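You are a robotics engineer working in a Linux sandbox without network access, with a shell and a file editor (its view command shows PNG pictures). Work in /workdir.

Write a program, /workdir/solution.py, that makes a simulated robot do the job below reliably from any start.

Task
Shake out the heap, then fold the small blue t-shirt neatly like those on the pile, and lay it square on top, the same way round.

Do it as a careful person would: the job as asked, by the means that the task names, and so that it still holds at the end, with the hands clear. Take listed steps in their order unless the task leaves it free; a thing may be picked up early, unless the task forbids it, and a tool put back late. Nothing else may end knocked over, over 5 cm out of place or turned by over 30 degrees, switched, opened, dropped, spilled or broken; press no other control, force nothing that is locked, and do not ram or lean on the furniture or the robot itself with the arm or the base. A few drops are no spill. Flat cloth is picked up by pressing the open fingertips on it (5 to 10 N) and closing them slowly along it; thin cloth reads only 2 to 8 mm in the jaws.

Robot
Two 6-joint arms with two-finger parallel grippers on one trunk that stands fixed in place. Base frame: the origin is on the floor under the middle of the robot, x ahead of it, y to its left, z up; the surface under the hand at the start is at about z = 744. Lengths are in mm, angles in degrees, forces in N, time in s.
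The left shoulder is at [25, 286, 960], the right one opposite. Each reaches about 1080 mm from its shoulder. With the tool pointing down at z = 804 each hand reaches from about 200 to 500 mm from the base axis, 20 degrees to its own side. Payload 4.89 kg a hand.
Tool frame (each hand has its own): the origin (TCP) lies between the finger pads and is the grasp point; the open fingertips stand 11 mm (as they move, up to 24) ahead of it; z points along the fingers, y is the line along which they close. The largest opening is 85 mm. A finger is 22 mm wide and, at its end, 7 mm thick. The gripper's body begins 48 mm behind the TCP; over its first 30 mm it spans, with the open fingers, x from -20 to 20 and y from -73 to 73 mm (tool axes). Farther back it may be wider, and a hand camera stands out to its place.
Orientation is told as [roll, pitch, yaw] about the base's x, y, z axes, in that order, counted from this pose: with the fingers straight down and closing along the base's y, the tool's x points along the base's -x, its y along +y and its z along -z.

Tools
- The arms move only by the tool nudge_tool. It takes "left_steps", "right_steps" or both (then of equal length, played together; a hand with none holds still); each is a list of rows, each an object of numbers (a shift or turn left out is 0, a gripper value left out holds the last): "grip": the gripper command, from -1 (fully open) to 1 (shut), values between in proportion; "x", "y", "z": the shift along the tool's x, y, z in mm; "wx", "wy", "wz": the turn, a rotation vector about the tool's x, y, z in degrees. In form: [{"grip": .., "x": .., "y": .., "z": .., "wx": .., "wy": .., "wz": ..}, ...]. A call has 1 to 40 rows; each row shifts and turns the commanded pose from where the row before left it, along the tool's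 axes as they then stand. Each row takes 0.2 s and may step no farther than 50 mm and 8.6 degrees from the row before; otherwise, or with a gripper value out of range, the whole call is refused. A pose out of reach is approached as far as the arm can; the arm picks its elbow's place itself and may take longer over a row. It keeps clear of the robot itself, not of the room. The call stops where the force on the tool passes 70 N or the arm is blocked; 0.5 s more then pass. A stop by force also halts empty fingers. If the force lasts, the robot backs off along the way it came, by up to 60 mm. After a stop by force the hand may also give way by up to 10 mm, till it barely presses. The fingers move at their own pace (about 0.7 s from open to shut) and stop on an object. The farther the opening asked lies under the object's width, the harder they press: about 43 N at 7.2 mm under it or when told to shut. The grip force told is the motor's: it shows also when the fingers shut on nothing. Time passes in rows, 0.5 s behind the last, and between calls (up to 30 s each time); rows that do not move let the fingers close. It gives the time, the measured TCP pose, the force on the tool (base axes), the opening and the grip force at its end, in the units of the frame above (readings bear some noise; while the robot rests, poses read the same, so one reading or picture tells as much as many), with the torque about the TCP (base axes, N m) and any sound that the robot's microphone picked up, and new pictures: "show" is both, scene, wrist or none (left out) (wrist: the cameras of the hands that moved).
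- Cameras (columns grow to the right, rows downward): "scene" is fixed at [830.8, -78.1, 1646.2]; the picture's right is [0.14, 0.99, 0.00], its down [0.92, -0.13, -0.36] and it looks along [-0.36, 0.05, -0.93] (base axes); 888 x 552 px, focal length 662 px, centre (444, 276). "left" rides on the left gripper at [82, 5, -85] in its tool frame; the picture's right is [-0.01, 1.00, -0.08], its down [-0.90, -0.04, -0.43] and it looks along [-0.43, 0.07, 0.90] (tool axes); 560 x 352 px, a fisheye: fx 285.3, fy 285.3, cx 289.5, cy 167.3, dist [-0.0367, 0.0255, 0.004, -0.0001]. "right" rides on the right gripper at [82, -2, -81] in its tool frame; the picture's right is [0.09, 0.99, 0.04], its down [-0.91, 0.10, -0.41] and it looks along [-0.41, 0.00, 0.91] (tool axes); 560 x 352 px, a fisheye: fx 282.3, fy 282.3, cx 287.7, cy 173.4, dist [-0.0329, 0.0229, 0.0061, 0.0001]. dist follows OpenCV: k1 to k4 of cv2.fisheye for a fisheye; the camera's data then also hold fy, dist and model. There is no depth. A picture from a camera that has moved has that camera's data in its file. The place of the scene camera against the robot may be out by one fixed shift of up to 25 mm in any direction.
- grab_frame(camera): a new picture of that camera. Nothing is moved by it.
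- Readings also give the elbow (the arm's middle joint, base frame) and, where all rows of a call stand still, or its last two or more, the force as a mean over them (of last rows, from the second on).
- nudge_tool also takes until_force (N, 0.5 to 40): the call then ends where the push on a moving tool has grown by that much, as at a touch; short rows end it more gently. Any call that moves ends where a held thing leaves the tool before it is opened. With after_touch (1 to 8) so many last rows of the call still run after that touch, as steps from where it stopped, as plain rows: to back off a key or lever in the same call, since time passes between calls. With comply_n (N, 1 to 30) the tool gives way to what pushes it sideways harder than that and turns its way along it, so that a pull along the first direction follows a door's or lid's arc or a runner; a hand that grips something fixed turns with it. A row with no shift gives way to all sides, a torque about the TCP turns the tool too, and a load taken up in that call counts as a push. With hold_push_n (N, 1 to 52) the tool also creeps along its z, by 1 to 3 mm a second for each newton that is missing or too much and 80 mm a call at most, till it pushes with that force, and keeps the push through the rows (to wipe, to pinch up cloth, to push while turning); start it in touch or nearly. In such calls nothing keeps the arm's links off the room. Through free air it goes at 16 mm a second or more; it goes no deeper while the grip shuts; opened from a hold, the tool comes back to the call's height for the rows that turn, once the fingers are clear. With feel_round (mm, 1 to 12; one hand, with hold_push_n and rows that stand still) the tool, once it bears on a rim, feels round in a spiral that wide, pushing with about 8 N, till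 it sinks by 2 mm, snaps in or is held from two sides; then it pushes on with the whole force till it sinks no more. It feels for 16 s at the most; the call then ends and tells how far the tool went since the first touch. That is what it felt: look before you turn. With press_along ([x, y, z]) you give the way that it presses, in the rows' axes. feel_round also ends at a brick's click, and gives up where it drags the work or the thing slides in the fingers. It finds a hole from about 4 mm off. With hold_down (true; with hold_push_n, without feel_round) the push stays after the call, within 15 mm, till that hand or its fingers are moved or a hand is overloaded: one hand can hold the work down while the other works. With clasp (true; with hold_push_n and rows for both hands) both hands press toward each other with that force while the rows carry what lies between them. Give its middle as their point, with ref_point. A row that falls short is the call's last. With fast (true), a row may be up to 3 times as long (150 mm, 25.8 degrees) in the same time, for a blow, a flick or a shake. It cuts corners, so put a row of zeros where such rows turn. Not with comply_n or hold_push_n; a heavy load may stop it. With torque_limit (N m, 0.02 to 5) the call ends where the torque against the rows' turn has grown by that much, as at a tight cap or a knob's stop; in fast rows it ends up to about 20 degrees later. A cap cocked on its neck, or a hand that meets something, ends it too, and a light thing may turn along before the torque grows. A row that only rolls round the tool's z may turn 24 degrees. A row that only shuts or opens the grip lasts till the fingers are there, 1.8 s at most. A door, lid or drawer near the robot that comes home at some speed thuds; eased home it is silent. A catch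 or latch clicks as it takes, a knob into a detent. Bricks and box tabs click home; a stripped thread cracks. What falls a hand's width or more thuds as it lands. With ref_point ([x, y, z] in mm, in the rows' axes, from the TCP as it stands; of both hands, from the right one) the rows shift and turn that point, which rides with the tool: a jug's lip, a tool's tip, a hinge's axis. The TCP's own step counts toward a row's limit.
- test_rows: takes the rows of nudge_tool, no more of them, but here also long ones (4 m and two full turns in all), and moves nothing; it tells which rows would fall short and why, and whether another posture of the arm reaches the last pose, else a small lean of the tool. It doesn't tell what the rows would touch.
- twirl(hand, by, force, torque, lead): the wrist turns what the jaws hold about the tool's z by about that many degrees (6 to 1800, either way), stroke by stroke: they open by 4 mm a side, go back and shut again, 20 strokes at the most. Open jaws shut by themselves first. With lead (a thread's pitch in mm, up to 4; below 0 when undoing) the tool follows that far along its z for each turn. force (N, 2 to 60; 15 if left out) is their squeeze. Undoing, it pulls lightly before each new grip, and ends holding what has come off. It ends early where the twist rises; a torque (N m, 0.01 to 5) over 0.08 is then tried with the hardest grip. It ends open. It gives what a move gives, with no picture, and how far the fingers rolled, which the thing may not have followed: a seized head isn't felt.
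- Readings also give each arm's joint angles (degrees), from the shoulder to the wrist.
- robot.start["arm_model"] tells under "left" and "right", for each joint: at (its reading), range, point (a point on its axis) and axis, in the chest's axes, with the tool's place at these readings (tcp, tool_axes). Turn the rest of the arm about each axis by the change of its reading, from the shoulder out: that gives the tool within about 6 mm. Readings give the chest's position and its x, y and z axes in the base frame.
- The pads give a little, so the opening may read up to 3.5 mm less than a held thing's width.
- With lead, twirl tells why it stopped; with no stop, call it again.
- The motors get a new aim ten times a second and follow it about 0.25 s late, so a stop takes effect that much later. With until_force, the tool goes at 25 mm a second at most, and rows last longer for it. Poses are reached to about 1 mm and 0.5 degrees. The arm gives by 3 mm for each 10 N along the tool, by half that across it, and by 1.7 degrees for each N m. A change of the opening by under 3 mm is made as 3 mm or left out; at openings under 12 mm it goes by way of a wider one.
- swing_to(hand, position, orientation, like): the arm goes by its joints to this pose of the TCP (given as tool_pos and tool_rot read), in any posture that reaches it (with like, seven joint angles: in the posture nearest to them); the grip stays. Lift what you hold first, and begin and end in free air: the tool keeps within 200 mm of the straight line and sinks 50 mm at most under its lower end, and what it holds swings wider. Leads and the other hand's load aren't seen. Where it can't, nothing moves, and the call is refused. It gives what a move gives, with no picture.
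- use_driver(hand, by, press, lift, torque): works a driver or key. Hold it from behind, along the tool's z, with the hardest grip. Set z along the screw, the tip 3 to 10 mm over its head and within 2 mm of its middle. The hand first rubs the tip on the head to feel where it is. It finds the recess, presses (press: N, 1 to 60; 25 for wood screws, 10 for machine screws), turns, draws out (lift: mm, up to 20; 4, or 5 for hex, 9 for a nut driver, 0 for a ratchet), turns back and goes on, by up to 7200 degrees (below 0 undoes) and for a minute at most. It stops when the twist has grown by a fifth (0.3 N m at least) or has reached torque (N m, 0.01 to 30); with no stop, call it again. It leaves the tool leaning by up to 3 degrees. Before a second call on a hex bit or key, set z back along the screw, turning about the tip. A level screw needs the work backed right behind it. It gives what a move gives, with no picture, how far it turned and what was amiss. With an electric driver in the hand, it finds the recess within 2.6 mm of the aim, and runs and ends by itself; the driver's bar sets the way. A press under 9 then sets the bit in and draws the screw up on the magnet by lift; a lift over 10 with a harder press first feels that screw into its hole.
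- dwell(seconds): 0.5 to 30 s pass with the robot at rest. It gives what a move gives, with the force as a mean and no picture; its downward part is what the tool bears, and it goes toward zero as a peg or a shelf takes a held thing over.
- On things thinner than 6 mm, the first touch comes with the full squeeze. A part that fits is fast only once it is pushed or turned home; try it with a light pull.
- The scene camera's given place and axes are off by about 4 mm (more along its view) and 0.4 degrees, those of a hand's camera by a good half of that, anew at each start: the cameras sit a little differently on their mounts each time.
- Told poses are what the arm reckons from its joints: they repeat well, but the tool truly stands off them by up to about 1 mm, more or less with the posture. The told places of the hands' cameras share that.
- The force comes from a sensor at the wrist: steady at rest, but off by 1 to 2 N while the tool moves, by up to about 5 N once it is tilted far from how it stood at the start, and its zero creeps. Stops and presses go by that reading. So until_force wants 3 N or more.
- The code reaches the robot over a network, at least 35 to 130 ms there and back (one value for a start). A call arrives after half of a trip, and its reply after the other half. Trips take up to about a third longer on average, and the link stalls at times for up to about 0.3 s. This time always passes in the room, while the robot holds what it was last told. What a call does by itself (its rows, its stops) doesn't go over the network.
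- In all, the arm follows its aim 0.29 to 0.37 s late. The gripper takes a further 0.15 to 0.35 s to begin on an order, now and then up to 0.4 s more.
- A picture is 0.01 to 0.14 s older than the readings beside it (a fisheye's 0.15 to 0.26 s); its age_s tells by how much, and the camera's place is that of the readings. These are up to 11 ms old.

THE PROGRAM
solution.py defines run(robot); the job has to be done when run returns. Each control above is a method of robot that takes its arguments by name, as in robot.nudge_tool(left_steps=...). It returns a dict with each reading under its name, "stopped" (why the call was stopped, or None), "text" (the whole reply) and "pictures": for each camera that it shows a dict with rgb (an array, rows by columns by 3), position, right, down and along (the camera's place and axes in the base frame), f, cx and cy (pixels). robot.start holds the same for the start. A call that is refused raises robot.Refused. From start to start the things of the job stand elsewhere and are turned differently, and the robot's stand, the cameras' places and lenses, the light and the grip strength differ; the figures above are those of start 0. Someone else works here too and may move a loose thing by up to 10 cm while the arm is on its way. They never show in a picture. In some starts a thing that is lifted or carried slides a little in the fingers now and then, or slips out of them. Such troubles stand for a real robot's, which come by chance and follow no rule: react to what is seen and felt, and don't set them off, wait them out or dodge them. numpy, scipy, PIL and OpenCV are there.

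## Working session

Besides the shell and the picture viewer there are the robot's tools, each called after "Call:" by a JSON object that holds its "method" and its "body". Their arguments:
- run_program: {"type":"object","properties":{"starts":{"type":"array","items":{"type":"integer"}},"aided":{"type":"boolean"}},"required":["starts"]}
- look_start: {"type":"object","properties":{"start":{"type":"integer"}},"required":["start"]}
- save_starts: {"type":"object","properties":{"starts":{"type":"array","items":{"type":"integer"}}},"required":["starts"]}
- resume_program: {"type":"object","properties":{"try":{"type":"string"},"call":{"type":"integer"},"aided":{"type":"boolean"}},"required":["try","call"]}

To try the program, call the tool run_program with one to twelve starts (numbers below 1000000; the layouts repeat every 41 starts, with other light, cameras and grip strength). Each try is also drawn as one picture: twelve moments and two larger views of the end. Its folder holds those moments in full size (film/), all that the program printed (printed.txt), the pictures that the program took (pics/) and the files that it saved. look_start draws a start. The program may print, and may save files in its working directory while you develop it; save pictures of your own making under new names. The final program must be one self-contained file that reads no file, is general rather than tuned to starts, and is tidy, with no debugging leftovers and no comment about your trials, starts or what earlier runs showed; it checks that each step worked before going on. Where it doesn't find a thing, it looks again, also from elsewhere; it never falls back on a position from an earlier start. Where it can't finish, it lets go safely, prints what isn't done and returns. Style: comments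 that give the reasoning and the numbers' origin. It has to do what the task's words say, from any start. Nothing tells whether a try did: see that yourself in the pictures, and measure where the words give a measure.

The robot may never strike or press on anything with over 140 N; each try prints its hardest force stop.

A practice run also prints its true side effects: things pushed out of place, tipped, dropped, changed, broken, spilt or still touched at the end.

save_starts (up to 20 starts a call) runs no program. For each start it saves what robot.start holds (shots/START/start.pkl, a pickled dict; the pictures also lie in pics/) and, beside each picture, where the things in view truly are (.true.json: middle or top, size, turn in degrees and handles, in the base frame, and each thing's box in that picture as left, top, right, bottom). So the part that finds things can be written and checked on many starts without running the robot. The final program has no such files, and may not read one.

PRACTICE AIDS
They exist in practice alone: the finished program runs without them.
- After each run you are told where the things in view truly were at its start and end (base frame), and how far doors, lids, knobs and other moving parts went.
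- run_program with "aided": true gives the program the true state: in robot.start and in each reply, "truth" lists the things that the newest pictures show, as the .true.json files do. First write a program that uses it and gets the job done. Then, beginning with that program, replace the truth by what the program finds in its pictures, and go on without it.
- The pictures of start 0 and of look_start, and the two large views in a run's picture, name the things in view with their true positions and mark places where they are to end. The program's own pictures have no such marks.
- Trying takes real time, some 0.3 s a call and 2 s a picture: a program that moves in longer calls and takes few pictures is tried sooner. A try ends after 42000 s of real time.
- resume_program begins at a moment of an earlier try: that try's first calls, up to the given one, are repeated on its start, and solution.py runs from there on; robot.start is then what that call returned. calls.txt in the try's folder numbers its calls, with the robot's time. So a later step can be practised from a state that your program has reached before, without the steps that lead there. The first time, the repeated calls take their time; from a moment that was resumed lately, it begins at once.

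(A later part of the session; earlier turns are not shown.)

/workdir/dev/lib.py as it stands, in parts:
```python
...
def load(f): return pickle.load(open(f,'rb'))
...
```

```bash
cd /workdir; cat dev/dbg.py dev/e4.py dev/fake.py dev/t6.py dev/lib.py dev/stages.py
```

```text
# ---- development logging
import time as _time, pickle as _pickle, os as _os
_LOG=open("log.txt","w"); _T0=_time.time(); _N=[0]; _TRUTH={}
def log(*a): print(f"[{_time.time()-_T0:.0f}s]",*a,flush=True,file=_LOG)
def _note(r):
    for t in r.get('truth') or []:
        if t['name'].startswith('small'): _TRUTH['shirt']=t
    P=[t for t in r.get('truth') or [] if t['name'].startswith('folded')]
    if P: _TRUTH['pile']=P
def dump(tag,**k):
    _N[0]+=1; _pickle.dump(dict(k,truth=dict(_TRUTH)),open(f'd{_N[0]:03d}_{tag}.pkl','wb'))
_send=Body.send
def _send2(s,rows,**o):
    _send(s,rows,**o); r=s.reply; H=list(rows); m=s.measured()
    log(f"clk {r['clock']} n={len(rows[H[0]])} {o or ''}",*[f"{'LR'[h]} {m[h].round(1).tolist()} F{s.reading('force')[h].tolist()} w{s.reading('grip_width')[h]}" for h in H],r['stopped'] or '')
Body.send=_send2
def _pic(s,camera):
    r=s.robot.grab_frame(camera=camera); _note(r); return r['pictures'][camera]
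Body.picture=_pic
def leave_airer(b):
    """The right hand starts beside or over the airer: it rises and swings toward the table about its base."""
    start=b.aim[RIGHT].copy(); pan=b.reply['right_joint angles'][0]; path=[]
    for turn in np.arange(2.5,55-pan,2.5):
        pose=start.copy(); pose[:3]=turned(start[:3]-ARM_BASE,turn)+ARM_BASE+UP*np.interp(turn,[0,5,20],[0,55,150]); pose[5]+=turn
        path.append([b.aim[LEFT],pose])
    b.play(path)
def look(b,at,height=470,tag='look'):
    eye=np.array([*at,b.table+height]); shots=[]
    for lean in (-24,4):
        cam=b.aim_camera(eye,(lean,0)); shots.append((cam,b.aim.copy()))
    dump(tag,shots=shots,table=b.table,scene=b.picture('scene'))
    t=_TRUTH.get('shirt'); log(tag,t and {k:t[k] for k in('own_corners','lies_open','neck')})
    return TopView(shots,b.table+4)
def inward(view,mask,p,r=45):
    P=view.points[mask]; return unit(P[norm(P-p)<r].mean(0)-p)
def line(a,b,step=70):
    a,b=np.array(a,float),np.array(b,float); return list(np.linspace(a,b,int(norm((b-a)[:3])/step)+2)[1:])
def draw_out(b,view,mask,tips,shake):
    for tip in tips:
        d=inward(view,mask,tip); p=tip+20*d
        up=[[*p,0,0]]+line([*p,0,0],[*(p+0.25*(np.array([560,330])-p)),300,0]); up+=line(up[-1],[560,330,540,0])
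        down=line(up[-1],[500,280,470,0]); down+=line(down[-1],[490,690,70,0]); down+=line(down[-1],[490,760,10,0])
        plan=b.plan_carry({LEFT:up+down},{LEFT:heading(d)},(0,-45,45,90))
        if plan: break
    else: raise Trouble('no reachable edge')
    path=plan[1]; log('draw_out',p,plan[0])
    b.pinch(path,[LEFT],40,18)
    b.play(path[2:len(up)+1]); b.check_hold([LEFT])
    if shake:
        top=b.aim.copy(); low=b.shifted([LEFT],-70*UP)
        b.play([low,low,top,top]*2,fast=True)
    dump('hang1',left=b.picture('left'),scene=b.picture('scene'),aim=b.aim.copy())
    b.play(path[len(up)+1:-1]); b.check_hold([LEFT]); b.let_go([LEFT]); b.play(path[-1:])
def spread_tracks(P,width,depth):
    """P: pinch points (left,right)"""
    mid,span,turn=P.mean(0),norm(P[0]-P[1]),wrap(90-heading(P[0]-P[1]))
    def pair(m,s,z,t):
        half=toward(90-turn+t)*s/2; return np.array([[*(m+half),z,t],[*(m-half),z,t]])
    y=220+width/2 if width>400 else 420
    top=np.array([320,y]); n=int(max(norm(top-mid),depth,abs(turn)*4)/60)+2
    up=[pair(mid+(top-mid)*k**1.5,span,(depth+30)*(1-(1-k)**1.5),turn*k) for k in np.linspace(0,1,n)]
    down=[pair(np.array([x,y]),width,z,turn) for x,z in [(320,depth+30),*np.linspace((340,depth-30),(670,40),6),(720,10)]]
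    T=np.array(up+down); return {LEFT:T[:,0],RIGHT:T[:,1]},n
def spread(b,view,mask,tips,depth=380):
    D=np.array([inward(view,mask,t) for t in tips]); P=np.array(tips)+20*D; plans=[]
    for o in ([0,1],[1,0]):
        if abs(wrap(heading(P[o[0]]-P[o[1]])-65))>110: continue
        tracks,n=spread_tracks(P[o],440,depth)
        plan=b.plan_carry(tracks,{h:heading(D[o[h]]) for h in (0,1)},(0,-45,45,90))
        if plan: plans.append((*plan,n,o))
    if not plans: raise Trouble('out of reach')
    cost,path,n,o=min(plans,key=lambda p:p[0]); log('spread',P[o].round().tolist(),cost)
    H=[LEFT,RIGHT]
    b.pinch(path,H,40,14)
    b.play(path[2:n+1]); b.check_hold(H)
    span=norm(P[0]-P[1])
    wide=b.aim.copy(); wide[LEFT,1]+=(500-span)/2; wide[RIGHT,1]-=(500-span)/2
    b.play([wide],speed=25,until_force=3)
    b.settle(); width=norm((b.aim[0]-b.aim[1])[:3]); log('width',span,width,b.reading('force').tolist())
    wish=path[n+1:].copy(); wish[:,LEFT,1]=wish[:,RIGHT,1]+width-8
    weight=np.full(wish.shape,Planner.FIXED); weight[:,:,3:]=0.1
    down,_,short=b.planner.refine(wish,wish,weight); log('short',short)
    b.play(down[:1]); top=b.aim.copy(); low=b.shifted(H,-60*UP)
    b.play([low,low,top,top]*2,fast=True)
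    dump('hang2',left=b.picture('left'),right=b.picture('right'),scene=b.picture('scene'),aim=b.aim.copy()); log(_TRUTH['shirt']['own_corners'])
    b.play(down[1:-1]); b.check_hold(H); b.let_go(H); b.play(down[-1:])
def run(robot):
    b=Handler(robot,TABLE_GUESS); _note(robot.start)
    b.play([[[560,400,1150,0,0,0],b.aim[RIGHT]]]); leave_airer(b)
    b.play([[b.aim[LEFT],PARKED]])
    cams=list(robot.start['pictures'].values())+[b.aim_camera(np.array([620,330,1200]),(-10,-60))]
    b.feel_table([550,480])
    b.planner.bars,score=find_airer(cams,b.table); log('table',b.table,'airer',b.planner.bars[:2,1].round().tolist(),score); dump('airer',cams=cams,table=b.table)
    view=look(b,[600,100],520,'over'); M=view.cloths(); C=[view.points[m].mean(0) for m in M]; log(C)
    pile=min(C,key=lambda c:norm(c-[440,0]))
    def shirt(at,h=470):
        view=look(b,at,h); M=[m for m in view.cloths() if norm(view.points[m].mean(0)-pile)>90]
        m=max(M,key=np.sum); return view,m,outline(m)
    view,m,rim=shirt(max(C,key=lambda c:c[0])-[30,-20],400)
    r=norm(rim-view.points[m].mean(0)); r=r-ndi.gaussian_filter1d(r,25,mode='wrap')*0.6
    tips=[rim[i] for i in np.argsort(-r) if r[i]==ndi.maximum_filter1d(r,25,mode='wrap')[i] and norm(rim[i]-pile)>190]
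    draw_out(b,view,m,tips,True)
    stage=0
    for it in range(5):
        view,m,rim=shirt(WORK_MIDDLE+[0,30])
        d=norm(rim[:,None]-rim[None]); i,j=np.unravel_index(d.argmax(),d.shape); ends=sorted([rim[i],rim[j]],key=lambda p:p[1])
        try:
            if stage==0 and d.max()<400 and it<2: draw_out(b,view,m,ends[:1],False); continue
            if stage==0: spread(b,view,m,ends)
            elif stage==1:
                ends=[rim[norm(rim-p).argmin()] for p in held]
                apex=rim[rim[:,0].argmin()]; spread(b,view,m,[apex,max(ends,key=lambda e:norm(e-apex))])
            elif stage==2:
                spread(b,view,m,[np.array(p[:2]) for p in _TRUTH['shirt']['own_corners'][2:]])
            else: return
            stage+=1; held=[b.aim[0,:2]+[0,40],b.aim[1,:2]-[0,40]]
        except Trouble as e:
            log('TROUBLE',e); H=[h for h in (0,1) if b.reading('grip_width')[h]<20]
            if H: b.let_go(H); b.play([b.shifted(H,60*UP)]); b.settle()
            else: stage+=1
    shirt(WORK_MIDDLE+[0,30])
"""Kinematic stand-in for the robot, to catch errors before a costly try."""
import pickle,numpy as np
from scipy.spatial.transform import Rotation as Rot
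class Fake:
    class Refused(Exception): pass
    def __init__(s,start,pics):
        s.start=pickle.load(open(f'/workdir/shots/{start}/start.pkl','rb')); s.st=dict(s.start); s.pics=pics
        s.R={h:Rot.from_euler('xyz',s.st[h+'_tool_rot'],degrees=True).as_matrix()@np.diag([-1.,1,-1]) for h in('left','right')}
        s.mount={}
        for h in s.R:
            c=s.start['pictures'][h]; s.mount[h]={k:s.R[h].T@(c[k]-(np.array(s.st[h+'_tool_pos']) if k=='position' else 0)) for k in('position','right','down','along')}
    def nudge_tool(s,left_steps=None,right_steps=None,**o):
        s.st['stopped']=None; k=3 if o.get('fast') else 1
        for h,rows in(('left',left_steps),('right',right_steps)):
            if not rows: continue
            assert len(rows)<=40
            for i,r in enumerate(rows):
                d=np.array([r.get(a,0) for a in 'xyz'],float); w=np.array([r.get('w'+a,0) for a in 'xyz'],float)
                if np.linalg.norm(d)>50*k or np.linalg.norm(w)>8.6*k: raise s.Refused(f'row too long {d} {w}')
                s.st[h+'_tool_pos']=(s.st[h+'_tool_pos']+s.R[h]@d).tolist(); s.R[h]=s.R[h]@Rot.from_rotvec(w,degrees=True).as_matrix()
                if 'grip' in r: s.st[h+'_grip_width']=max(3,(1-r['grip'])*42.5)
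                if 'until_force' in o and i>=len(rows)//2-1: s.st['stopped']='force as was asked'; break
            s.st[h+'_tool_rot']=Rot.from_matrix(s.R[h]@np.diag([-1.,1,-1])).as_euler('xyz',degrees=True).tolist(); n=len(rows)
        s.st['clock']=round(s.st['clock']+0.2*n+0.6,1); return dict(s.st)
    def dwell(s,seconds): s.st['stopped']=None; return dict(s.st)
    def test_rows(s,**k): return {'text':'every row is in reach'}
    def grab_frame(s,camera):
        c=dict(s.start['pictures'][camera])
        if camera!='scene':
            for k,v in s.mount[camera].items(): c[k]=s.R[camera]@v+(np.array(s.st[camera+'_tool_pos']) if k=='position' else 0)
        truth=s.pics(s,c); return {'pictures':{camera:c},'truth':truth}
import os,geo,fake,pickle,glob,numpy as np,cv2
S=[pickle.load(open(f,'rb')) for f in ['../runs/003_start0/snap001_left_high.pkl']+sorted(glob.glob('../runs/004_start0/*laid*'))]
S[0]['cam']=pickle.load(open('../shots/0/start.pkl','rb'))['pictures']['scene']
def pics(f,c):
    s=S[0] if f.st['clock']<40 else S[2]
    uv=np.moveaxis(np.indices(c['rgb'].shape[:2])[::-1],0,-1); p=geo.project(s['cam'],geo.on_plane(c,uv,748)).astype(np.float32)
    c['rgb']=cv2.remap(s['cam']['rgb'],p[...,0],p[...,1],1); return s['truth']
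os.makedirs('/tmp/w',exist_ok=True); src=open('../solution.py').read(); os.chdir('/tmp/w'); g={}; exec(compile(src,'/workdir/solution.py','exec'),g); g['run'](fake.Fake(0,pics))
import glob,pickle,sys,os,time
exec(''.join(open(f).read() for f in sorted(glob.glob('/workdir/src/[a-y]_*.py'))))
def load(f): return pickle.load(open(f,'rb'))
def save(im,name='m0'): cv2.imwrite(f'/workdir/pics/{name}.png',im[...,::-1])
def grid(ims,cols):
    h=max(i.shape[0] for i in ims);w=max(i.shape[1] for i in ims);r=(len(ims)+cols-1)//cols
    W=np.zeros((h*r,w*cols,3),np.uint8)
    for k,i in enumerate(ims): W[k//cols*h:k//cols*h+i.shape[0],k%cols*w:k%cols*w+i.shape[1]]=i
    return W
def px(p): return tuple(int(round(v)) for v in to_cell(p)[::-1])
def text(im,t,at=(3,12)):
    cv2.putText(im,t,at,0,0.42,(0,0,0),3); cv2.putText(im,t,at,0,0.42,(255,255,255),1); return im
from lib import *
def crop(im,x0=250,x1=880,y0=130,y1=830):
    a,b=px([x0,y0]),px([x1,y1]); return np.ascontiguousarray(im[a[1]:b[1],a[0]:b[0]])
def tile(f,marks=True):
    d=load(f);v=TopView(d['shots'],d['table']+4);im=v.rgb.copy();t=d['truth'].get('shirt')
    if t and marks:
        for p,c in zip(t['own_corners']+[t['neck']],[(255,0,0),(255,0,255),(255,255,0),(255,255,255),(0,255,0)]): cv2.circle(im,px(p),2,c,-1)
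    return text(crop(im),f.split('runs/')[1][:-4]+(' %.2f'%t['lies_open'] if t else ''))
if __name__=='__main__':
    ims=[];n=int(sys.argv[2]);skip=int(sys.argv[3])
    for r in sys.argv[4:]:
        T=[tile(f) for f in sorted(glob.glob(f'/workdir/runs/{r}/d*_look.pkl'))[skip:]][-n:]
        ims+=T+[T[0]*0]*(n-len(T))
    save(grid(ims,n),sys.argv[1])
```

```bash
cd /workdir/dev; python3 stages.py m0 5 0 006_start0 006_start2 006_start3 006_start4; cat ../runs/006_start0/log.txt | cut -c1-260 | head -120
```

```text
[2s] clk 2.1 n=7  L [560.0, 400.4, 1150.2, 0.2, -0.2, -0.0] F[-0.4, 0.1, 0.0] w85.2 
[4s] clk 4.3 n=7  R [141.7, -75.9, 1213.6, 0.1, 0.1, 37.2] F[-0.2, -0.2, -0.3] w85.2 
[5s] clk 5.8 n=3  R [149.7, -60.5, 1080.2, 0.0, 0.0, 60.1] F[0.6, 0.0, 0.0] w85.2 
[7s] clk 8.2 n=8  L [683.3, 231.6, 1136.8, -10.0, -59.9, -0.0] F[-1.7, 0.0, -0.2] w85.2 
[13s] clk 12.3 n=11  L [550.1, 480.2, 774.5, -0.2, -0.2, -0.1] F[0.4, 0.2, 0.0] w0.0 
[17s] clk 15.4 n=21 {'until_force': 5} L [550.8, 480.4, 744.3, -0.1, -0.1, -0.2] F[0.1, -0.3, 1.2] w0.0 stopped in row 13 (left hand): the force on the tool changed by as much as was asked; the commanded pose now lies on the row's line, as far along as the too
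[19s] clk 17.5 n=1  L [550.2, 480.4, 774.0, -0.1, -0.1, -0.2] F[-0.2, 0.2, -0.5] w0.0 
[21s] table 744.3000731081065 airer [[386.0, -258.0, 1297.0], [806.0, -214.0, 1297.0]] 77.294716
[24s] clk 22.3 n=13  L [629.5, 99.8, 1133.7, -23.8, -0.0, 0.3] F[-0.2, -0.3, 0.9] w85.2 R [149.9, -60.7, 1079.8, -0.0, -0.1, 60.1] F[0.2, -0.2, -0.2] w85.2 
[28s] clk 25.1 n=4  L [687.5, 99.8, 1163.4, 3.9, -0.2, 0.5] F[-0.5, 0.6, 0.2] w85.2 
[30s] over {'own_corners': [[754.0, 80.0, 746.0], [770.0, 29.0, 746.0], [745.0, -79.0, 745.0], [689.0, 81.0, 745.0]], 'lies_open': 0.18, 'neck': [741.0, 7.0, 801.0]}
[31s] [array([407.24794965, -53.41064276]), array([753.53620178,  29.95934718])]
[32s] clk 28.2 n=5  L [750.6, 51.5, 1012.1, -16.3, -3.8, 0.2] F[-0.6, 0.4, 0.4] w85.2 
[35s] clk 30.9 n=3  L [811.7, 50.5, 1044.0, 4.0, 0.0, 0.2] F[-0.2, 0.0, 0.0] w85.2 
[38s] look {'own_corners': [[754.0, 80.0, 746.0], [770.0, 29.0, 746.0], [745.0, -79.0, 745.0], [689.0, 81.0, 745.0]], 'lies_open': 0.18, 'neck': [741.0, 7.0, 801.0]}
[39s] draw_out [749.37013391 -67.57951   ] 0.0
[41s] clk 34.6 n=7  L [751.7, -67.0, 813.8, -0.0, 0.2, -26.2] F[-0.4, -0.1, 0.5] w40.0 
[49s] clk 35.7 n=2  L [751.8, -67.2, 761.8, -0.0, 0.2, -26.2] F[0.0, 0.1, 0.0] w40.0 
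[240s] clk 44.1 n=8 {'hold_push_n': 7} L [752.4, -67.1, 751.3, 0.4, 0.1, -26.1] F[0.2, 0.7, 6.8] w5.5 
[324s] clk 48.3 n=17  L [558.5, 329.5, 1282.4, 0.2, 0.1, -26.2] F[-0.6, 0.0, -0.2] w3.1 
[365s] clk 50.6 n=8 {'fast': True} L [558.6, 329.4, 1282.4, 0.2, 0.2, -26.1] F[-0.4, -0.1, -0.9] w3.1 
[457s] clk 55.2 n=18  L [487.8, 760.2, 754.4, 0.3, 0.1, -26.1] F[0.3, -1.2, 4.2] w3.1 
[508s] clk 57.6 n=1  L [486.9, 759.7, 754.6, 0.3, 0.1, -26.1] F[0.2, 0.3, 0.7] w30.0 
[525s] clk 58.8 n=2  L [488.5, 760.5, 822.2, 0.3, 0.2, -26.1] F[-0.6, -0.5, -0.4] w30.0 
[527s] clk 61.6 n=10  L [548.3, 480.5, 1082.2, -23.7, -0.0, 0.3] F[-0.2, 0.4, -0.4] w84.8 
[530s] clk 64.4 n=4  L [605.8, 480.2, 1112.1, 4.0, -0.1, 0.3] F[-0.8, 0.1, 0.0] w84.8 
[532s] look {'own_corners': [[516.0, 324.0, 748.0], [471.0, 484.0, 759.0], [477.0, 742.0, 760.0], [422.0, 436.0, 754.0]], 'lies_open': 0.34, 'neck': [485.0, 658.0, 746.0]}
[534s] spread [[470.0, 760.0], [505.0, 328.0]] 2.10405173963733
[538s] clk 71.0 n=16  L [468.4, 760.2, 812.5, 0.0, 0.0, 26.2] F[-0.2, 0.0, -0.3] w40.0 R [504.5, 328.1, 814.2, 0.0, 0.0, 178.2] F[0.4, -0.2, -0.5] w39.6 
[547s] clk 72.2 n=2  L [469.4, 760.5, 756.6, -0.0, 0.1, 26.1] F[-0.1, 0.0, 0.3] w40.0 R [504.8, 328.3, 757.9, 0.1, 0.1, 178.1] F[0.2, 0.1, -0.2] w39.6 
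[810s] clk 81.7 n=7 {'hold_push_n': 7} L [469.4, 759.6, 750.4, 0.5, -0.1, 26.1] F[-0.4, -1.6, 7.1] w6.8 R [505.3, 329.4, 745.7, 0.3, 0.2, 178.2] F[-0.7, 1.2, 6.6] w4.8 
[860s] clk 84.7 n=11  L [318.0, 656.0, 1153.3, 0.5, -0.0, 21.6] F[-0.5, -0.4, -0.4] w6.5 R [320.1, 223.5, 1152.2, 0.5, 0.0, 173.6] F[0.5, 0.6, -0.5] w4.8 
[890s] clk 86.9 n=7 {'until_force': 3} L [317.7, 682.8, 1153.0, 0.3, -0.2, 21.6] F[-0.2, -2.3, -0.6] w6.5 R [320.2, 196.7, 1151.0, 0.3, 0.2, 173.6] F[0.2, 2.0, -0.4] w4.8 stopped in row 7 (right hand): the force on the tool changed by as much as was asked; the
[904s] width 433.1638774312802 486.01342549613213 [[-0.2, -2.4, -0.7], [0.0, 1.9, -0.1]]
[904s] short 0.003618136003183281
[916s] clk 89.0 n=1  L [319.8, 697.9, 1154.4, -0.1, 0.4, 21.1] F[-0.6, -1.7, -0.3] w6.5 R [319.5, 219.6, 1153.7, 0.3, -0.3, 173.6] F[0.6, 1.6, -0.6] w4.8 
[948s] clk 91.5 n=8 {'fast': True} L [320.2, 697.8, 1154.6, -0.1, 0.4, 21.1] F[-0.4, -1.7, -0.5] w6.5 R [319.7, 219.8, 1153.9, 0.4, -0.3, 173.3] F[0.2, 1.7, -0.3] w4.8 
[953s] [[340.0, 211.0, 1156.0], [295.0, 420.0, 996.0], [318.0, 695.0, 1153.0], [327.0, 364.0, 884.0]]
[1013s] clk 95.9 n=13  L [718.8, 699.5, 754.8, -0.2, 0.6, 21.1] F[-0.4, -1.8, 0.2] w4.0 R [720.2, 219.6, 755.1, 5.9, -3.1, 173.6] F[0.4, 1.6, 0.5] w4.8 
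[1037s] clk 97.5 n=1  L [718.7, 699.7, 753.7, -0.2, 0.6, 21.1] F[-0.3, 0.4, -0.7] w30.0 R [720.1, 218.4, 755.1, 5.8, -3.6, 173.5] F[0.6, -0.1, -0.2] w29.5 
[1051s] clk 98.8 n=2  L [719.4, 699.6, 824.3, -0.1, 0.2, 21.1] F[-0.1, 0.1, -0.5] w30.0 R [720.3, 218.8, 825.0, 7.7, -3.9, 173.5] F[0.4, 0.0, -0.2] w29.5 
[1054s] clk 102.8 n=16  L [548.9, 480.1, 1083.9, -24.1, 0.2, 0.1] F[-0.9, 0.0, 0.4] w85.2 R [148.7, -60.8, 1079.4, 0.3, 0.2, 60.0] F[0.1, -0.2, 0.0] w29.5 
[1057s] clk 105.5 n=4  L [606.7, 480.0, 1112.9, 3.7, 0.3, 0.1] F[-0.3, 0.3, -0.1] w85.2 
[1059s] look {'own_corners': [[731.0, 212.0, 747.0], [561.0, 431.0, 753.0], [723.0, 689.0, 760.0], [483.0, 354.0, 753.0]], 'lies_open': 0.57, 'neck': [561.0, 593.0, 746.0]}
[1060s] spread [[725.0, 701.0], [500.0, 373.0]] 2.0912827443213673
[1064s] clk 112.6 n=19  L [723.8, 701.9, 815.1, -0.3, 0.0, -0.9] F[-0.3, 0.1, -0.1] w40.0 R [499.9, 372.0, 813.8, 0.0, -0.1, -79.8] F[0.2, 0.0, -0.3] w39.6 
[1070s] clk 113.8 n=2  L [724.0, 702.3, 759.0, -0.3, 0.1, -0.8] F[0.1, 0.5, -0.2] w40.0 R [500.1, 372.1, 757.8, 0.1, 0.1, -79.8] F[0.2, -0.1, 0.0] w39.6 
[1277s] clk 126.1 n=7 {'hold_push_n': 7} L [724.6, 702.2, 748.8, 0.2, 0.1, -0.9] F[0.2, -1.0, 7.1] w4.8 R [501.6, 372.7, 745.7, 0.5, 0.3, -79.8] F[2.2, 1.0, 7.0] w4.0 
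[1349s] clk 129.8 n=14  L [319.3, 637.9, 1153.8, -0.1, 0.2, 33.5] F[-0.1, -0.6, -0.5] w4.3 R [319.0, 240.8, 1151.6, 0.6, -0.4, -45.5] F[0.7, 0.5, -0.2] w4.0 
[1386s] clk 131.9 n=11 {'until_force': 3} L [319.6, 661.4, 1153.2, -0.2, -0.1, 33.7] F[-0.2, -2.7, -0.4] w4.3 R [320.2, 218.8, 1150.9, 0.4, -0.4, -45.5] F[0.6, 3.2, -0.2] w4.0 stopped in row 7 (left hand): the force on the tool changed by as much as was asked;
[1405s] width 397.4345542187848 442.4899033455146 [[-0.1, -2.5, -0.6], [0.2, 3.2, -0.7]]
[1405s] short 0.0012278999282671066
[1422s] clk 133.9 n=1  L [320.1, 654.4, 1154.4, -0.1, 0.2, 33.7] F[-0.9, -1.4, -0.6] w4.3 R [320.7, 219.8, 1154.4, 0.8, -0.3, -45.0] F[0.2, 1.7, -0.5] w4.0 
[1458s] clk 136.3 n=8 {'fast': True} L [320.1, 654.7, 1153.9, -0.1, 0.2, 33.7] F[-0.6, -2.0, -0.7] w4.3 R [320.4, 219.8, 1154.4, 0.9, -0.4, -45.0] F[0.4, 1.9, -0.5] w4.0 
[1464s] [[331.0, 279.0, 835.0], [318.0, 567.0, 846.0], [321.0, 654.0, 1153.0], [329.0, 209.0, 1154.0]]
[1516s] clk 139.9 n=13  L [719.3, 654.7, 754.3, -0.3, 0.1, 33.6] F[-0.7, -2.1, 0.6] w4.3 R [720.9, 220.3, 756.8, 5.9, -3.3, -45.4] F[0.5, 1.4, 0.2] w4.0 
[1537s] clk 141.3 n=1  L [719.5, 655.9, 754.2, -0.3, 0.1, 33.6] F[-0.5, 0.2, -0.1] w30.4 R [721.4, 220.0, 755.5, 6.1, -3.3, -45.3] F[0.7, 0.0, 0.1] w30.0 
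[1548s] clk 142.5 n=2  L [719.4, 655.7, 824.4, -0.1, 0.3, 33.6] F[0.1, 0.0, 0.0] w30.4 R [721.3, 220.3, 826.0, 7.9, -3.6, -45.3] F[0.9, -0.2, -0.2] w30.0 
[1551s] clk 146.5 n=16  L [549.1, 480.1, 1084.4, -24.2, 0.3, 0.3] F[0.1, 0.7, 0.4] w85.2 R [151.9, -62.1, 1079.8, 0.5, 0.1, 60.2] F[0.2, -0.3, -0.1] w30.0 
[1554s] clk 149.2 n=4  L [607.1, 480.0, 1113.7, 3.6, 0.0, 0.0] F[-0.4, 0.2, -0.2] w85.2 
[1556s] look {'own_corners': [[417.0, 266.0, 746.0], [422.0, 575.0, 746.0], [724.0, 650.0, 755.0], [731.0, 210.0, 760.0]], 'lies_open': 0.72, 'neck': [653.0, 450.0, 751.0]}
[1557s] spread [[708.0, 638.0], [721.0, 227.0]] 23.58660363351399
[1562s] clk 155.7 n=16  L [707.7, 638.9, 813.8, -0.1, 0.2, -51.7] F[-0.5, 0.6, -0.2] w40.4 R [722.2, 227.2, 816.1, 7.3, -2.0, 30.0] F[0.8, -0.3, -0.4] w40.0 
[1568s] clk 156.9 n=2  L [707.8, 639.1, 758.8, -0.1, 0.2, -51.7] F[0.0, 0.8, 0.3] w40.4 R [722.6, 226.7, 759.8, 3.6, -0.7, 30.0] F[1.0, -0.5, 0.0] w40.0 
[1743s] clk 164.9 n=7 {'hold_push_n': 7} L [708.4, 638.8, 749.9, 0.2, 0.0, -51.7] F[0.5, -0.6, 6.3] w7.2 R [723.5, 228.6, 748.5, 3.8, 0.0, 30.1] F[0.0, 1.1, 7.1] w6.5 
[1808s] clk 168.6 n=14  L [320.1, 645.1, 1153.4, -0.2, 0.4, -53.7] F[0.2, -1.2, -0.6] w6.8 R [320.4, 234.4, 1151.0, 1.4, -0.9, 28.5] F[0.6, 1.3, -0.2] w6.0 
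[1833s] clk 170.1 n=9 {'until_force': 3} L [320.4, 653.6, 1153.2, -0.2, 0.2, -53.7] F[-0.4, -2.7, -1.1] w6.8 R [320.6, 225.6, 1151.2, 1.4, -0.7, 28.5] F[0.7, 2.8, -0.1] w6.0 stopped in row 4 (right hand): the force on the tool changed by as much as was asked; 
[1854s] width 410.4735232196318 427.6618590661534 [[-0.3, -2.9, -0.8], [0.4, 3.4, -0.2]]
[1854s] short 0.004285783827370437
[1875s] clk 172.1 n=1  L [319.5, 640.6, 1153.6, -0.2, 0.1, -53.2] F[0.0, -1.5, -0.4] w6.8 R [320.2, 219.9, 1153.9, 1.2, -1.2, 28.0] F[0.2, 2.1, -0.1] w4.8 
[1919s] clk 174.5 n=8 {'fast': True} L [319.6, 640.1, 1153.6, 0.3, -0.0, -53.3] F[-0.2, -1.7, -0.9] w6.8 R [320.3, 219.2, 1153.9, 1.2, -1.3, 28.0] F[0.3, 2.3, -0.5] w4.8 
[1927s] [[308.0, 282.0, 843.0], [308.0, 575.0, 860.0], [323.0, 654.0, 1134.0], [317.0, 217.0, 1154.0]]
[1998s] clk 178.8 n=13  L [720.4, 640.1, 754.3, 0.2, -0.1, -53.3] F[-1.1, -2.4, 0.6] w6.8 R [719.3, 217.1, 754.5, 5.9, -3.3, 28.1] F[0.2, 1.9, 2.3] w4.8 
[2017s] clk 180.3 n=1  L [720.6, 641.0, 755.4, 0.3, -0.0, -53.3] F[-0.5, -0.3, -0.6] w29.5 R [719.2, 216.1, 753.7, 5.9, -3.4, 28.1] F[0.5, -0.6, 0.2] w29.5 
[2024s] clk 181.5 n=2  L [720.1, 641.0, 824.7, 0.3, -0.0, -53.3] F[-0.3, 0.2, -0.5] w29.5 R [719.9, 216.4, 824.2, 7.8, -4.1, 28.1] F[1.3, -0.8, 0.1] w29.5 
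[2030s] clk 185.5 n=16  L [549.8, 481.4, 1084.9, -23.8, -0.3, -0.0] F[-0.4, 0.3, 0.5] w84.8 R [149.5, -60.8, 1081.1, -0.1, -0.3, 60.0] F[-0.1, -0.1, 0.3] w29.5 
[2032s] clk 188.3 n=4  L [607.3, 481.4, 1115.3, 4.0, 0.1, 0.0] F[-0.2, 0.4, 0.0] w84.8 
[2034s] look {'own_corners': [[431.0, 262.0, 746.0], [441.0, 571.0, 746.0], [721.0, 653.0, 754.0], [724.0, 203.0, 756.0]], 'lies_open': 0.72, 'neck': [668.0, 435.0, 750.0]}
```

View /workdir/pics/m0.png

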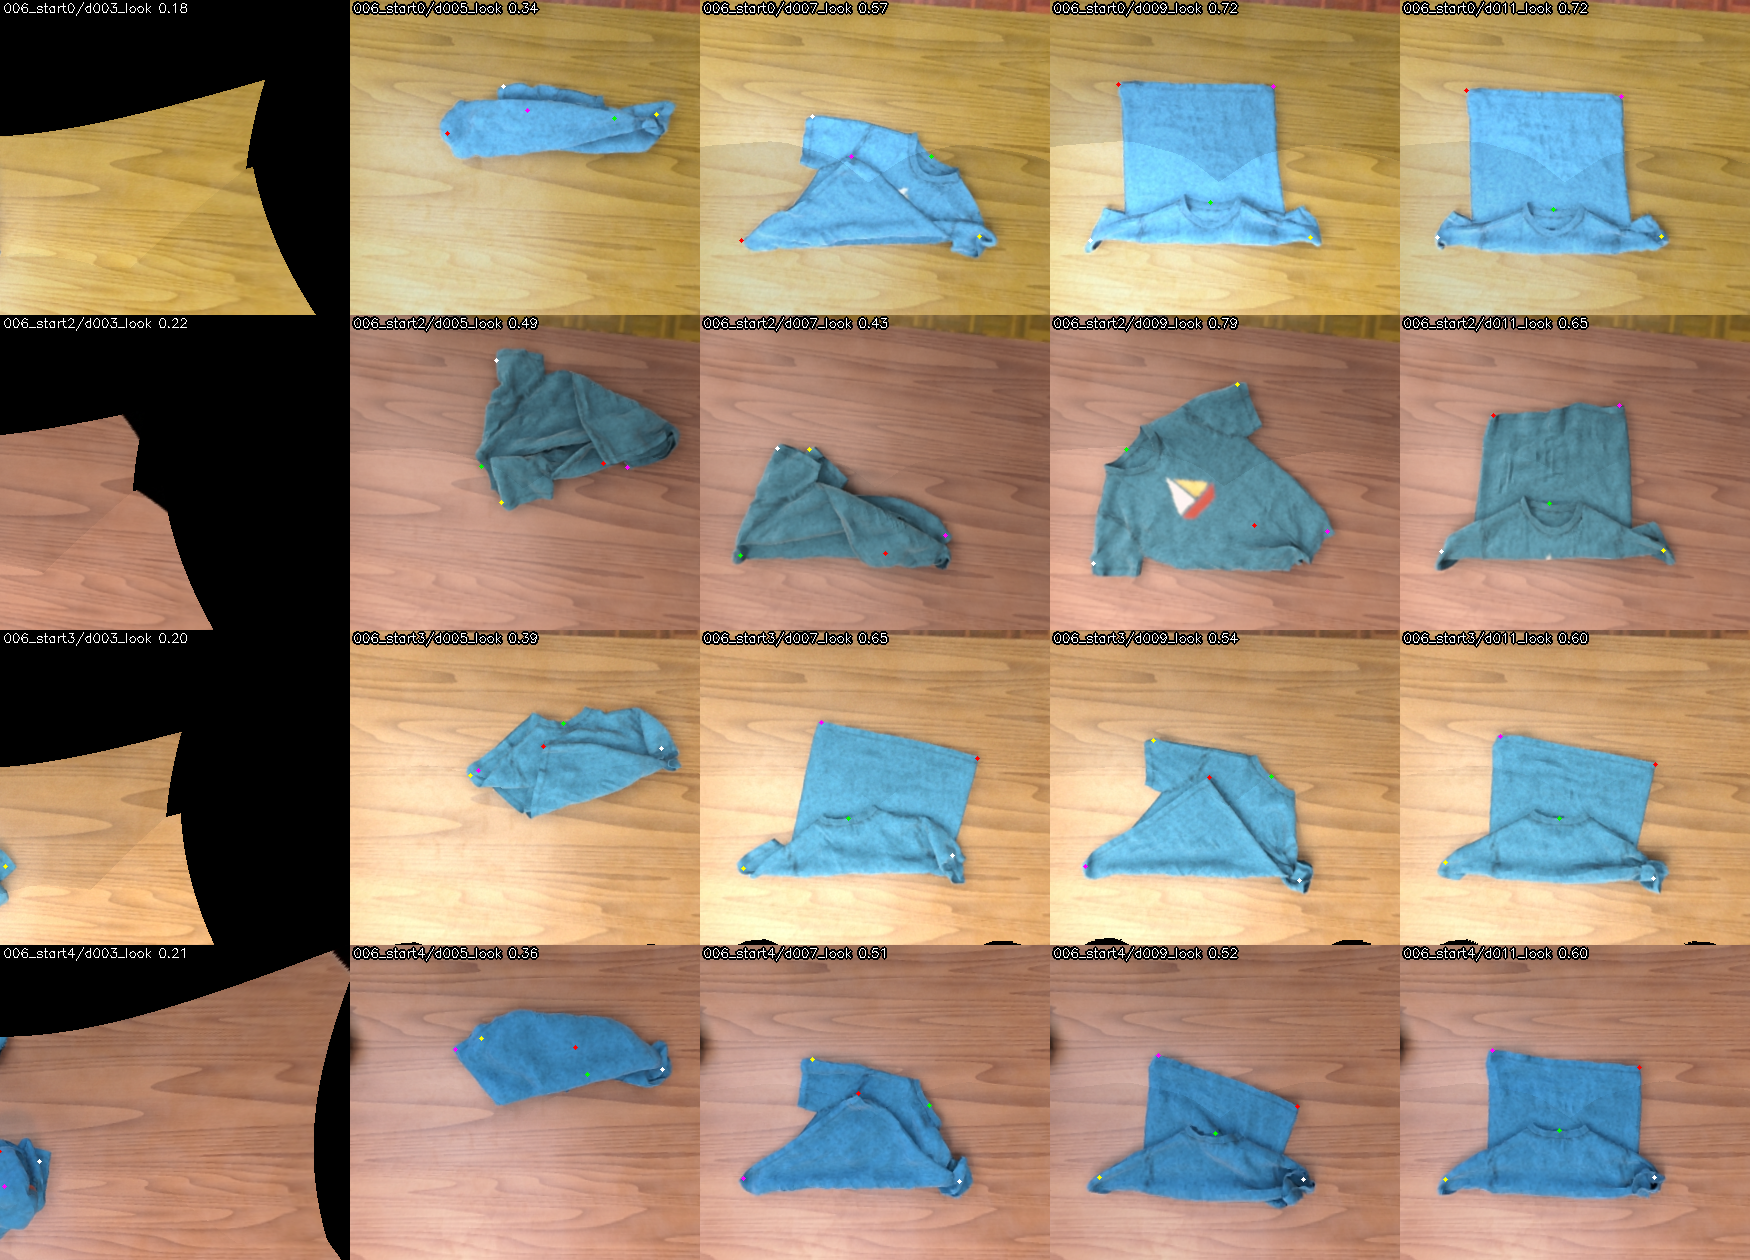

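View /workdir/start0/pics/000_scene.png

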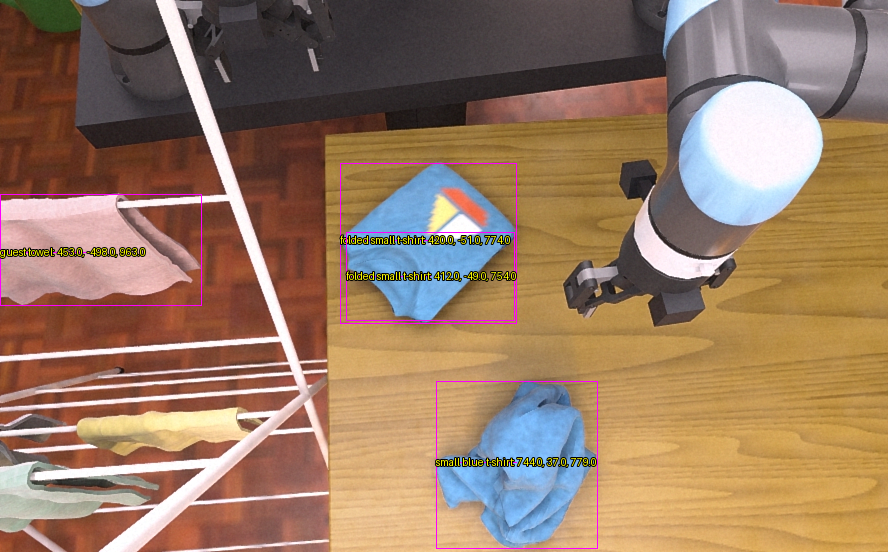

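```bash
cd /workdir; ls shots/0 shots/0/pics; python3 -c "
import json,glob
for f in sorted(glob.glob('shots/0/pics/*.true.json')):
    print(f); 
    d=json.load(open(f))
    for t in (d if isinstance(d,list) else d.get('things',d)): print('  ',str(t)[:420])
"; grep -h "table" runs/006_start{0..11}/log.txt; grep -h "hold_push" runs/00[345]*/printed.txt runs/00[345]*/log.txt | cut -c1-200 | head; cat runs/004_start0/calls.txt | cut -c1-220 | head -30
```

```text
shots/0:
pics
start.pkl

shots/0/pics:
000_left.json
000_left.png
000_left.true.json
000_right.json
000_right.png
000_right.true.json
000_scene.json
000_scene.png
000_scene.true.json
shots/0/pics/000_left.true.json
   {'name': 'small blue t-shirt', 'centre': [744.0, 37.0, 779.0], 'corners': [[847.0, 0.0, 746.0], [752.0, 130.0, 751.0], [641.0, 54.0, 751.0], [741.0, -83.0, 756.0]], 'top_z': 861.0, 'own_corners': [[754.0, 80.0, 746.0], [770.0, 29.0, 746.0], [745.0, -79.0, 745.0], [689.0, 81.0, 745.0]], 'lies_open': 0.18, 'neck': [741.0, 7.0, 801.0], 'box': [130, 117, 266, 253]}
   {'name': 'guest towel', 'centre': [453.0, -498.0, 963.0], 'corners': [[454.0, -642.0, 1023.0], [473.0, -356.0, 894.0], [451.0, -349.0, 856.0], [431.0, -637.0, 907.0]], 'top_z': 1067.0, 'own_corners': [[451.0, -349.0, 856.0], [432.0, -636.0, 860.0], [454.0, -634.0, 861.0], [472.0, -357.0, 866.0]], 'lies_open': 0.07}
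   {'name': 'folded small t-shirt', 'centre': [420.0, -51.0, 774.0], 'corners': [[547.0, -69.0, 780.0], [409.0, 82.0, 777.0], [295.0, 1.0, 777.0], [395.0, -177.0, 781.0]], 'top_z': 785.0, 'box': [16, -143, 236, 82]}
   {'name': 'folded small t-shirt', 'centre': [412.0, -49.0, 754.0], 'corners': [[537.0, -74.0, 762.0], [407.0, 83.0, 758.0], [290.0, 7.0, 757.0], [381.0, -174.0, 761.0]], 'top_z': 764.0, 'box': [102, -138, 238, 28]}
shots/0/pics/000_right.true.json
   {'name': 'small blue t-shirt', 'centre': [744.0, 37.0, 779.0], 'corners': [[847.0, 0.0, 746.0], [752.0, 130.0, 751.0], [641.0, 54.0, 751.0], [741.0, -83.0, 756.0]], 'top_z': 861.0, 'own_corners': [[754.0, 80.0, 746.0], [770.0, 29.0, 746.0], [745.0, -79.0, 745.0], [689.0, 81.0, 745.0]], 'lies_open': 0.18, 'neck': [741.0, 7.0, 801.0], 'box': [320, 287, 389, 348]}
   {'name': 'guest towel', 'centre': [453.0, -498.0, 963.0], 'corners': [[454.0, -642.0, 1023.0], [473.0, -356.0, 894.0], [451.0, -349.0, 856.0], [431.0, -637.0, 907.0]], 'top_z': 1067.0, 'own_corners': [[451.0, -349.0, 856.0], [432.0, -636.0, 860.0], [454.0, -634.0, 861.0], [472.0, -357.0, 866.0]], 'lies_open': 0.07, 'box': [-35, 162, 186, 340]}
   {'name': 'folded small t-shirt', 'centre': [420.0, -51.0, 774.0], 'corners': [[547.0, -69.0, 780.0], [409.0, 82.0, 777.0], [295.0, 1.0, 777.0], [395.0, -177.0, 781.0]], 'top_z': 785.0, 'box': [301, 96, 443, 240]}
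   {'name': 'folded small t-shirt', 'centre': [412.0, -49.0, 754.0], 'corners': [[537.0, -74.0, 762.0], [407.0, 83.0, 758.0], [290.0, 7.0, 757.0], [381.0, -174.0, 761.0]], 'top_z': 764.0, 'box': [304, 90, 430, 171]}
shots/0/pics/000_scene.true.json
   {'name': 'small blue t-shirt', 'centre': [744.0, 37.0, 779.0], 'corners': [[847.0, 0.0, 746.0], [752.0, 130.0, 751.0], [641.0, 54.0, 751.0], [741.0, -83.0, 756.0]], 'top_z': 861.0, 'own_corners': [[754.0, 80.0, 746.0], [770.0, 29.0, 746.0], [745.0, -79.0, 745.0], [689.0, 81.0, 745.0]], 'lies_open': 0.18, 'neck': [741.0, 7.0, 801.0], 'box': [436, 381, 597, 548]}
   {'name': 'guest towel', 'centre': [453.0, -498.0, 963.0], 'corners': [[454.0, -642.0, 1023.0], [473.0, -356.0, 894.0], [451.0, -349.0, 856.0], [431.0, -637.0, 907.0]], 'top_z': 1067.0, 'own_corners': [[451.0, -349.0, 856.0], [432.0, -636.0, 860.0], [454.0, -634.0, 861.0], [472.0, -357.0, 866.0]], 'lies_open': 0.07, 'box': [0, 194, 201, 305]}
   {'name': 'folded small t-shirt', 'centre': [420.0, -51.0, 774.0], 'corners': [[547.0, -69.0, 780.0], [409.0, 82.0, 777.0], [295.0, 1.0, 777.0], [395.0, -177.0, 781.0]], 'top_z': 785.0, 'box': [340, 163, 516, 323]}
   {'name': 'folded small t-shirt', 'centre': [412.0, -49.0, 754.0], 'corners': [[537.0, -74.0, 762.0], [407.0, 83.0, 758.0], [290.0, 7.0, 757.0], [381.0, -174.0, 761.0]], 'top_z': 764.0, 'box': [346, 232, 514, 320]}
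[21s] table 744.3000731081065 airer [[386.0, -258.0, 1297.0], [806.0, -214.0, 1297.0]] 77.294716
[21s] table 744.1 airer [[402.0, -215.0, 1297.0], [822.0, -173.0, 1297.0]] 84.629166
[20s] table 733.000146216213 airer [[380.0, -254.0, 1286.0], [800.0, -298.0, 1286.0]] 84.73476
[21s] table 745.9000365540811 airer [[423.0, -217.0, 1299.0], [845.0, -215.0, 1299.0]] 99.46045
[19s] table 743.200146216213 airer [[409.0, -203.0, 1296.0], [819.0, -101.0, 1296.0]] 75.21979
[19s] table 744.4000731081065 airer [[470.0, -207.0, 1297.0], [890.0, -165.0, 1297.0]] 81.63858
[18s] table 739.5000365540811 airer [[422.0, -171.0, 1293.0], [842.0, -129.0, 1293.0]] 72.2746
[19s] table 742.6000731081066 airer [[504.0, -188.0, 1296.0], [920.0, -112.0, 1296.0]] 99.84667
[20s] table 737.5 airer [[447.0, -165.0, 1290.0], [857.0, -67.0, 1290.0]] 85.141235
[18s] table 745.300146216213 airer [[453.0, -134.0, 1298.0], [875.0, -134.0, 1298.0]] 84.743515
[19s] table 742.4000365540811 airer [[430.0, -209.0, 1295.0], [850.0, -171.0, 1295.0]] 95.96726
[21s] table 745.6 airer [[394.0, -204.0, 1299.0], [814.0, -248.0, 1299.0]] 99.08621
1 2.0 s nudge_tool
2 4.7 s nudge_tool
3 7.5 s nudge_tool
4 10.1 s nudge_tool
5 10.2 s grab_frame
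6 12.2 s nudge_tool
7 13.6 s nudge_tool
8 14.9 s nudge_tool
9 18.3 s nudge_tool
10 18.4 s grab_frame
11 22.1 s nudge_tool
12 22.2 s grab_frame
13 22.3 s grab_frame
14 24.7 s nudge_tool
15 24.7 s grab_frame
16 29.7 s nudge_tool
17 32.8 s nudge_tool
18 35.1 s nudge_tool
19 35.2 s grab_frame
20 37.5 s nudge_tool
21 38.8 s nudge_tool
22 40.4 s nudge_tool
23 43.2 s nudge_tool
24 43.3 s grab_frame
25 46.8 s nudge_tool
26 46.9 s grab_frame
27 46.9 s grab_frame
28 51.9 s nudge_tool
29 54.8 s nudge_tool
30 57.1 s nudge_toolgrep: runs/00[345]*/log.txt: No such file or directory
```

```bash
cd /workdir; tail -12 runs/006_start1/log.txt | cut -c1-300; cat runs/006_start1/printed.txt | tail -20; ls runs/006_start1 runs/006_start1/film; cat dev/mot.py | head -50
```

```text
[402s] spread [[493.0, 757.0], [491.0, 332.0]] 6.476004674777461
[407s] clk 70.0 n=22  L [493.3, 757.3, 812.1, -0.0, -0.3, 171.0] F[0.6, -0.2, -0.4] w40.0 R [490.4, 332.1, 813.8, 0.0, 0.1, -2.0] F[-0.1, 0.3, 0.2] w39.7 
[414s] clk 71.1 n=2  L [492.8, 756.8, 756.6, -0.0, -0.2, 170.9] F[0.1, -0.6, 0.3] w40.0 R [490.6, 331.9, 758.0, 0.0, 0.2, -2.0] F[-0.4, 0.3, 0.3] w39.7 
[589s] clk 79.3 n=7 {'hold_push_n': 7} L [493.0, 756.3, 747.0, -0.0, -0.3, 171.2] F[1.0, -2.6, 7.1] w5.1 R [490.3, 333.6, 748.7, 0.3, 0.5, -1.9] F[0.5, 3.3, 6.8] w6.5 
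[657s] clk 82.3 n=11  L [320.1, 653.4, 1153.1, -0.3, 0.1, 171.2] F[-0.2, -1.2, -0.9] w2.7 R [319.5, 227.6, 1151.5, 0.7, -0.8, -2.0] F[-0.2, 0.4, -0.3] w2.4 
[695s] clk 84.5 n=8 {'until_force': 3} L [320.0, 676.3, 1153.6, -0.3, 0.0, 171.2] F[0.5, -3.0, -1.0] w2.7 R [318.8, 201.5, 1151.6, 0.7, -0.6, -2.0] F[-0.6, 3.4, -0.4] w2.4 stopped in row 8 (right hand): the force on the tool changed by as much as was asked; the commanded pose now lies on the row's l
[712s] width 424.99425402301233 474.54356846605776 [[0.3, -2.9, -0.8], [-0.5, 3.1, -0.5]]
[712s] short 0.04496255625656431
[730s] clk 86.5 n=1  L [320.2, 686.4, 1154.3, -2.8, 1.7, 171.8] F[0.4, -5.1, -0.9] w2.7 R [318.8, 202.1, 1151.7, 0.6, -0.5, -1.9] F[-0.2, 4.7, -0.4] w2.4 
[730s] TROUBLE a hand fell short of its aim
[760s] clk 88.3 n=1  L [320.7, 686.8, 1154.0, -2.8, 1.8, 171.8] F[0.2, -0.3, -0.5] w30.0 R [318.3, 201.7, 1151.7, 0.7, -0.3, -1.9] F[0.1, 0.1, -0.3] w29.7 
[771s] clk 89.3 n=2  L [319.9, 687.1, 1184.4, -2.8, 1.8, 171.8] F[1.0, -0.4, 0.4] w30.0 R [318.3, 201.7, 1156.8, 0.5, -0.8, -1.9] F[0.0, -0.1, -0.2] w29.7 
  File "solution.py", line 606, in spread
    b.play(down[:1]); top=b.aim.copy(); low=b.shifted(H,-60*UP)
    ~~~~~~^^^^^^^^^^
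  File "solution.py", line 271, in play
    raise Trouble(self.reply["stopped"] or "a hand fell short of its aim")
<run_path>.Trouble: a hand fell short of its aim

During handling of the above exception, another exception occurred:

Traceback (most recent call last):
  File "solution.py", line 642, in run
    if H: b.let_go(H); b.play([b.shifted(H,60*UP)]); b.settle()
                       ~~~~~~^^^^^^^^^^^^^^^^^^^^^^
  File "solution.py", line 271, in play
    raise Trouble(self.reply["stopped"] or "a hand fell short of its aim")
<run_path>.Trouble: a hand fell short of its aim
runs/006_start1:
calls.txt
d001_airer.pkl
d002_over.pkl
d003_look.pkl
d004_hang1.pkl
d005_look.pkl
film
film.png
log.txt
pics
printed.txt
solution.py

runs/006_start1/film:
00_0s.png
01_12s.png
02_17s.png
03_26s.png
04_32s.png
05_44s.png
06_50s.png
07_56s.png
08_61s.png
09_70s.png
10_79s.png
11_89s.png
import time, pickle
class Bot:
    def __init__(s,robot):
        s.r=robot; s.last=robot.start; s.n=0; s.t0=time.time()
    def pose(s,h): return np.array(s.last[h+'_tool_pos'],float), rot_of(s.last[h+'_tool_rot'])
    def rows(s,h,poses):
        p,R=s.pose(h); out=[]
        for q,Q,*g in poses:
            d=R.T@(np.asarray(q,float)-p); w=Rot.from_matrix(R.T@Q).as_rotvec(degrees=True)
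            row=dict(zip(('x','y','z','wx','wy','wz'),map(float,[*d,*w])))
            if g and g[0] is not None: row['grip']=float(g[0])
            out.append(row); p,R=np.asarray(q,float),Q
        return out
    def play(s,paths,**kw):
        n=len(next(iter(paths.values())))
        for i in range(0,n,40):
            s.last=s.r.nudge_tool(**{h+'_steps':s.rows(h,p[i:i+40]) for h,p in paths.items()},**kw)
            if s.last['stopped']: print('stopped',s.last['stopped']); break
        return s.last
    def line(s,a,b,step=40,n=None):
        (p,R),(q,Q)=a,b; p=np.asarray(p,float); q=np.asarray(q,float)
        w=Rot.from_matrix(R.T@Q).as_rotvec()
        n=n or int(max(1,np.ceil(np.linalg.norm(q-p)/step),np.ceil(np.degrees(np.linalg.norm(w))/7.5)))
        return [(p+(q-p)*k/n,R@Rot.from_rotvec(w*k/n).as_matrix()) for k in range(1,n+1)]
    def go(s,h,q,Q=None,step=40,grip=None,**kw):
        a=s.pose(h); Q=a[1] if Q is None else Q
        return s.play({h:[(*x,grip) for x in s.line(a,(q,Q),step)]},**kw)
    def raw(s,h,rows,**kw):
        s.last=s.r.nudge_tool(**{h+'_steps':rows},**kw); return s.last
    def snap(s,c,tag=''):
        r=s.r.grab_frame(camera=c); s.n+=1
        cam=r['pictures'][c]
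        pickle.dump({'cam':cam,'truth':r.get('truth'),'state':{k:v for k,v in s.last.items() if k not in('pictures','truth')}},open(f'snap{s.n:03d}_{c}_{tag}.pkl','wb'))
        for t in r.get('truth') or []:
            if t['name'].startswith('small'): print('   truth',{k:t[k] for k in('own_corners','lies_open','neck','top_z') if k in t})
        return cam
    def say(s,tag,h='left'):
        l=s.last
        print(f"[{time.time()-s.t0:.0f}s clk {l['clock']}] {tag}",l[h+'_tool_pos'],l[h+'_tool_rot'],'F',l[h+'_force'],'w',l[h+'_grip_width'],'j',l[h+'_joint angles'],l['stopped'])
```

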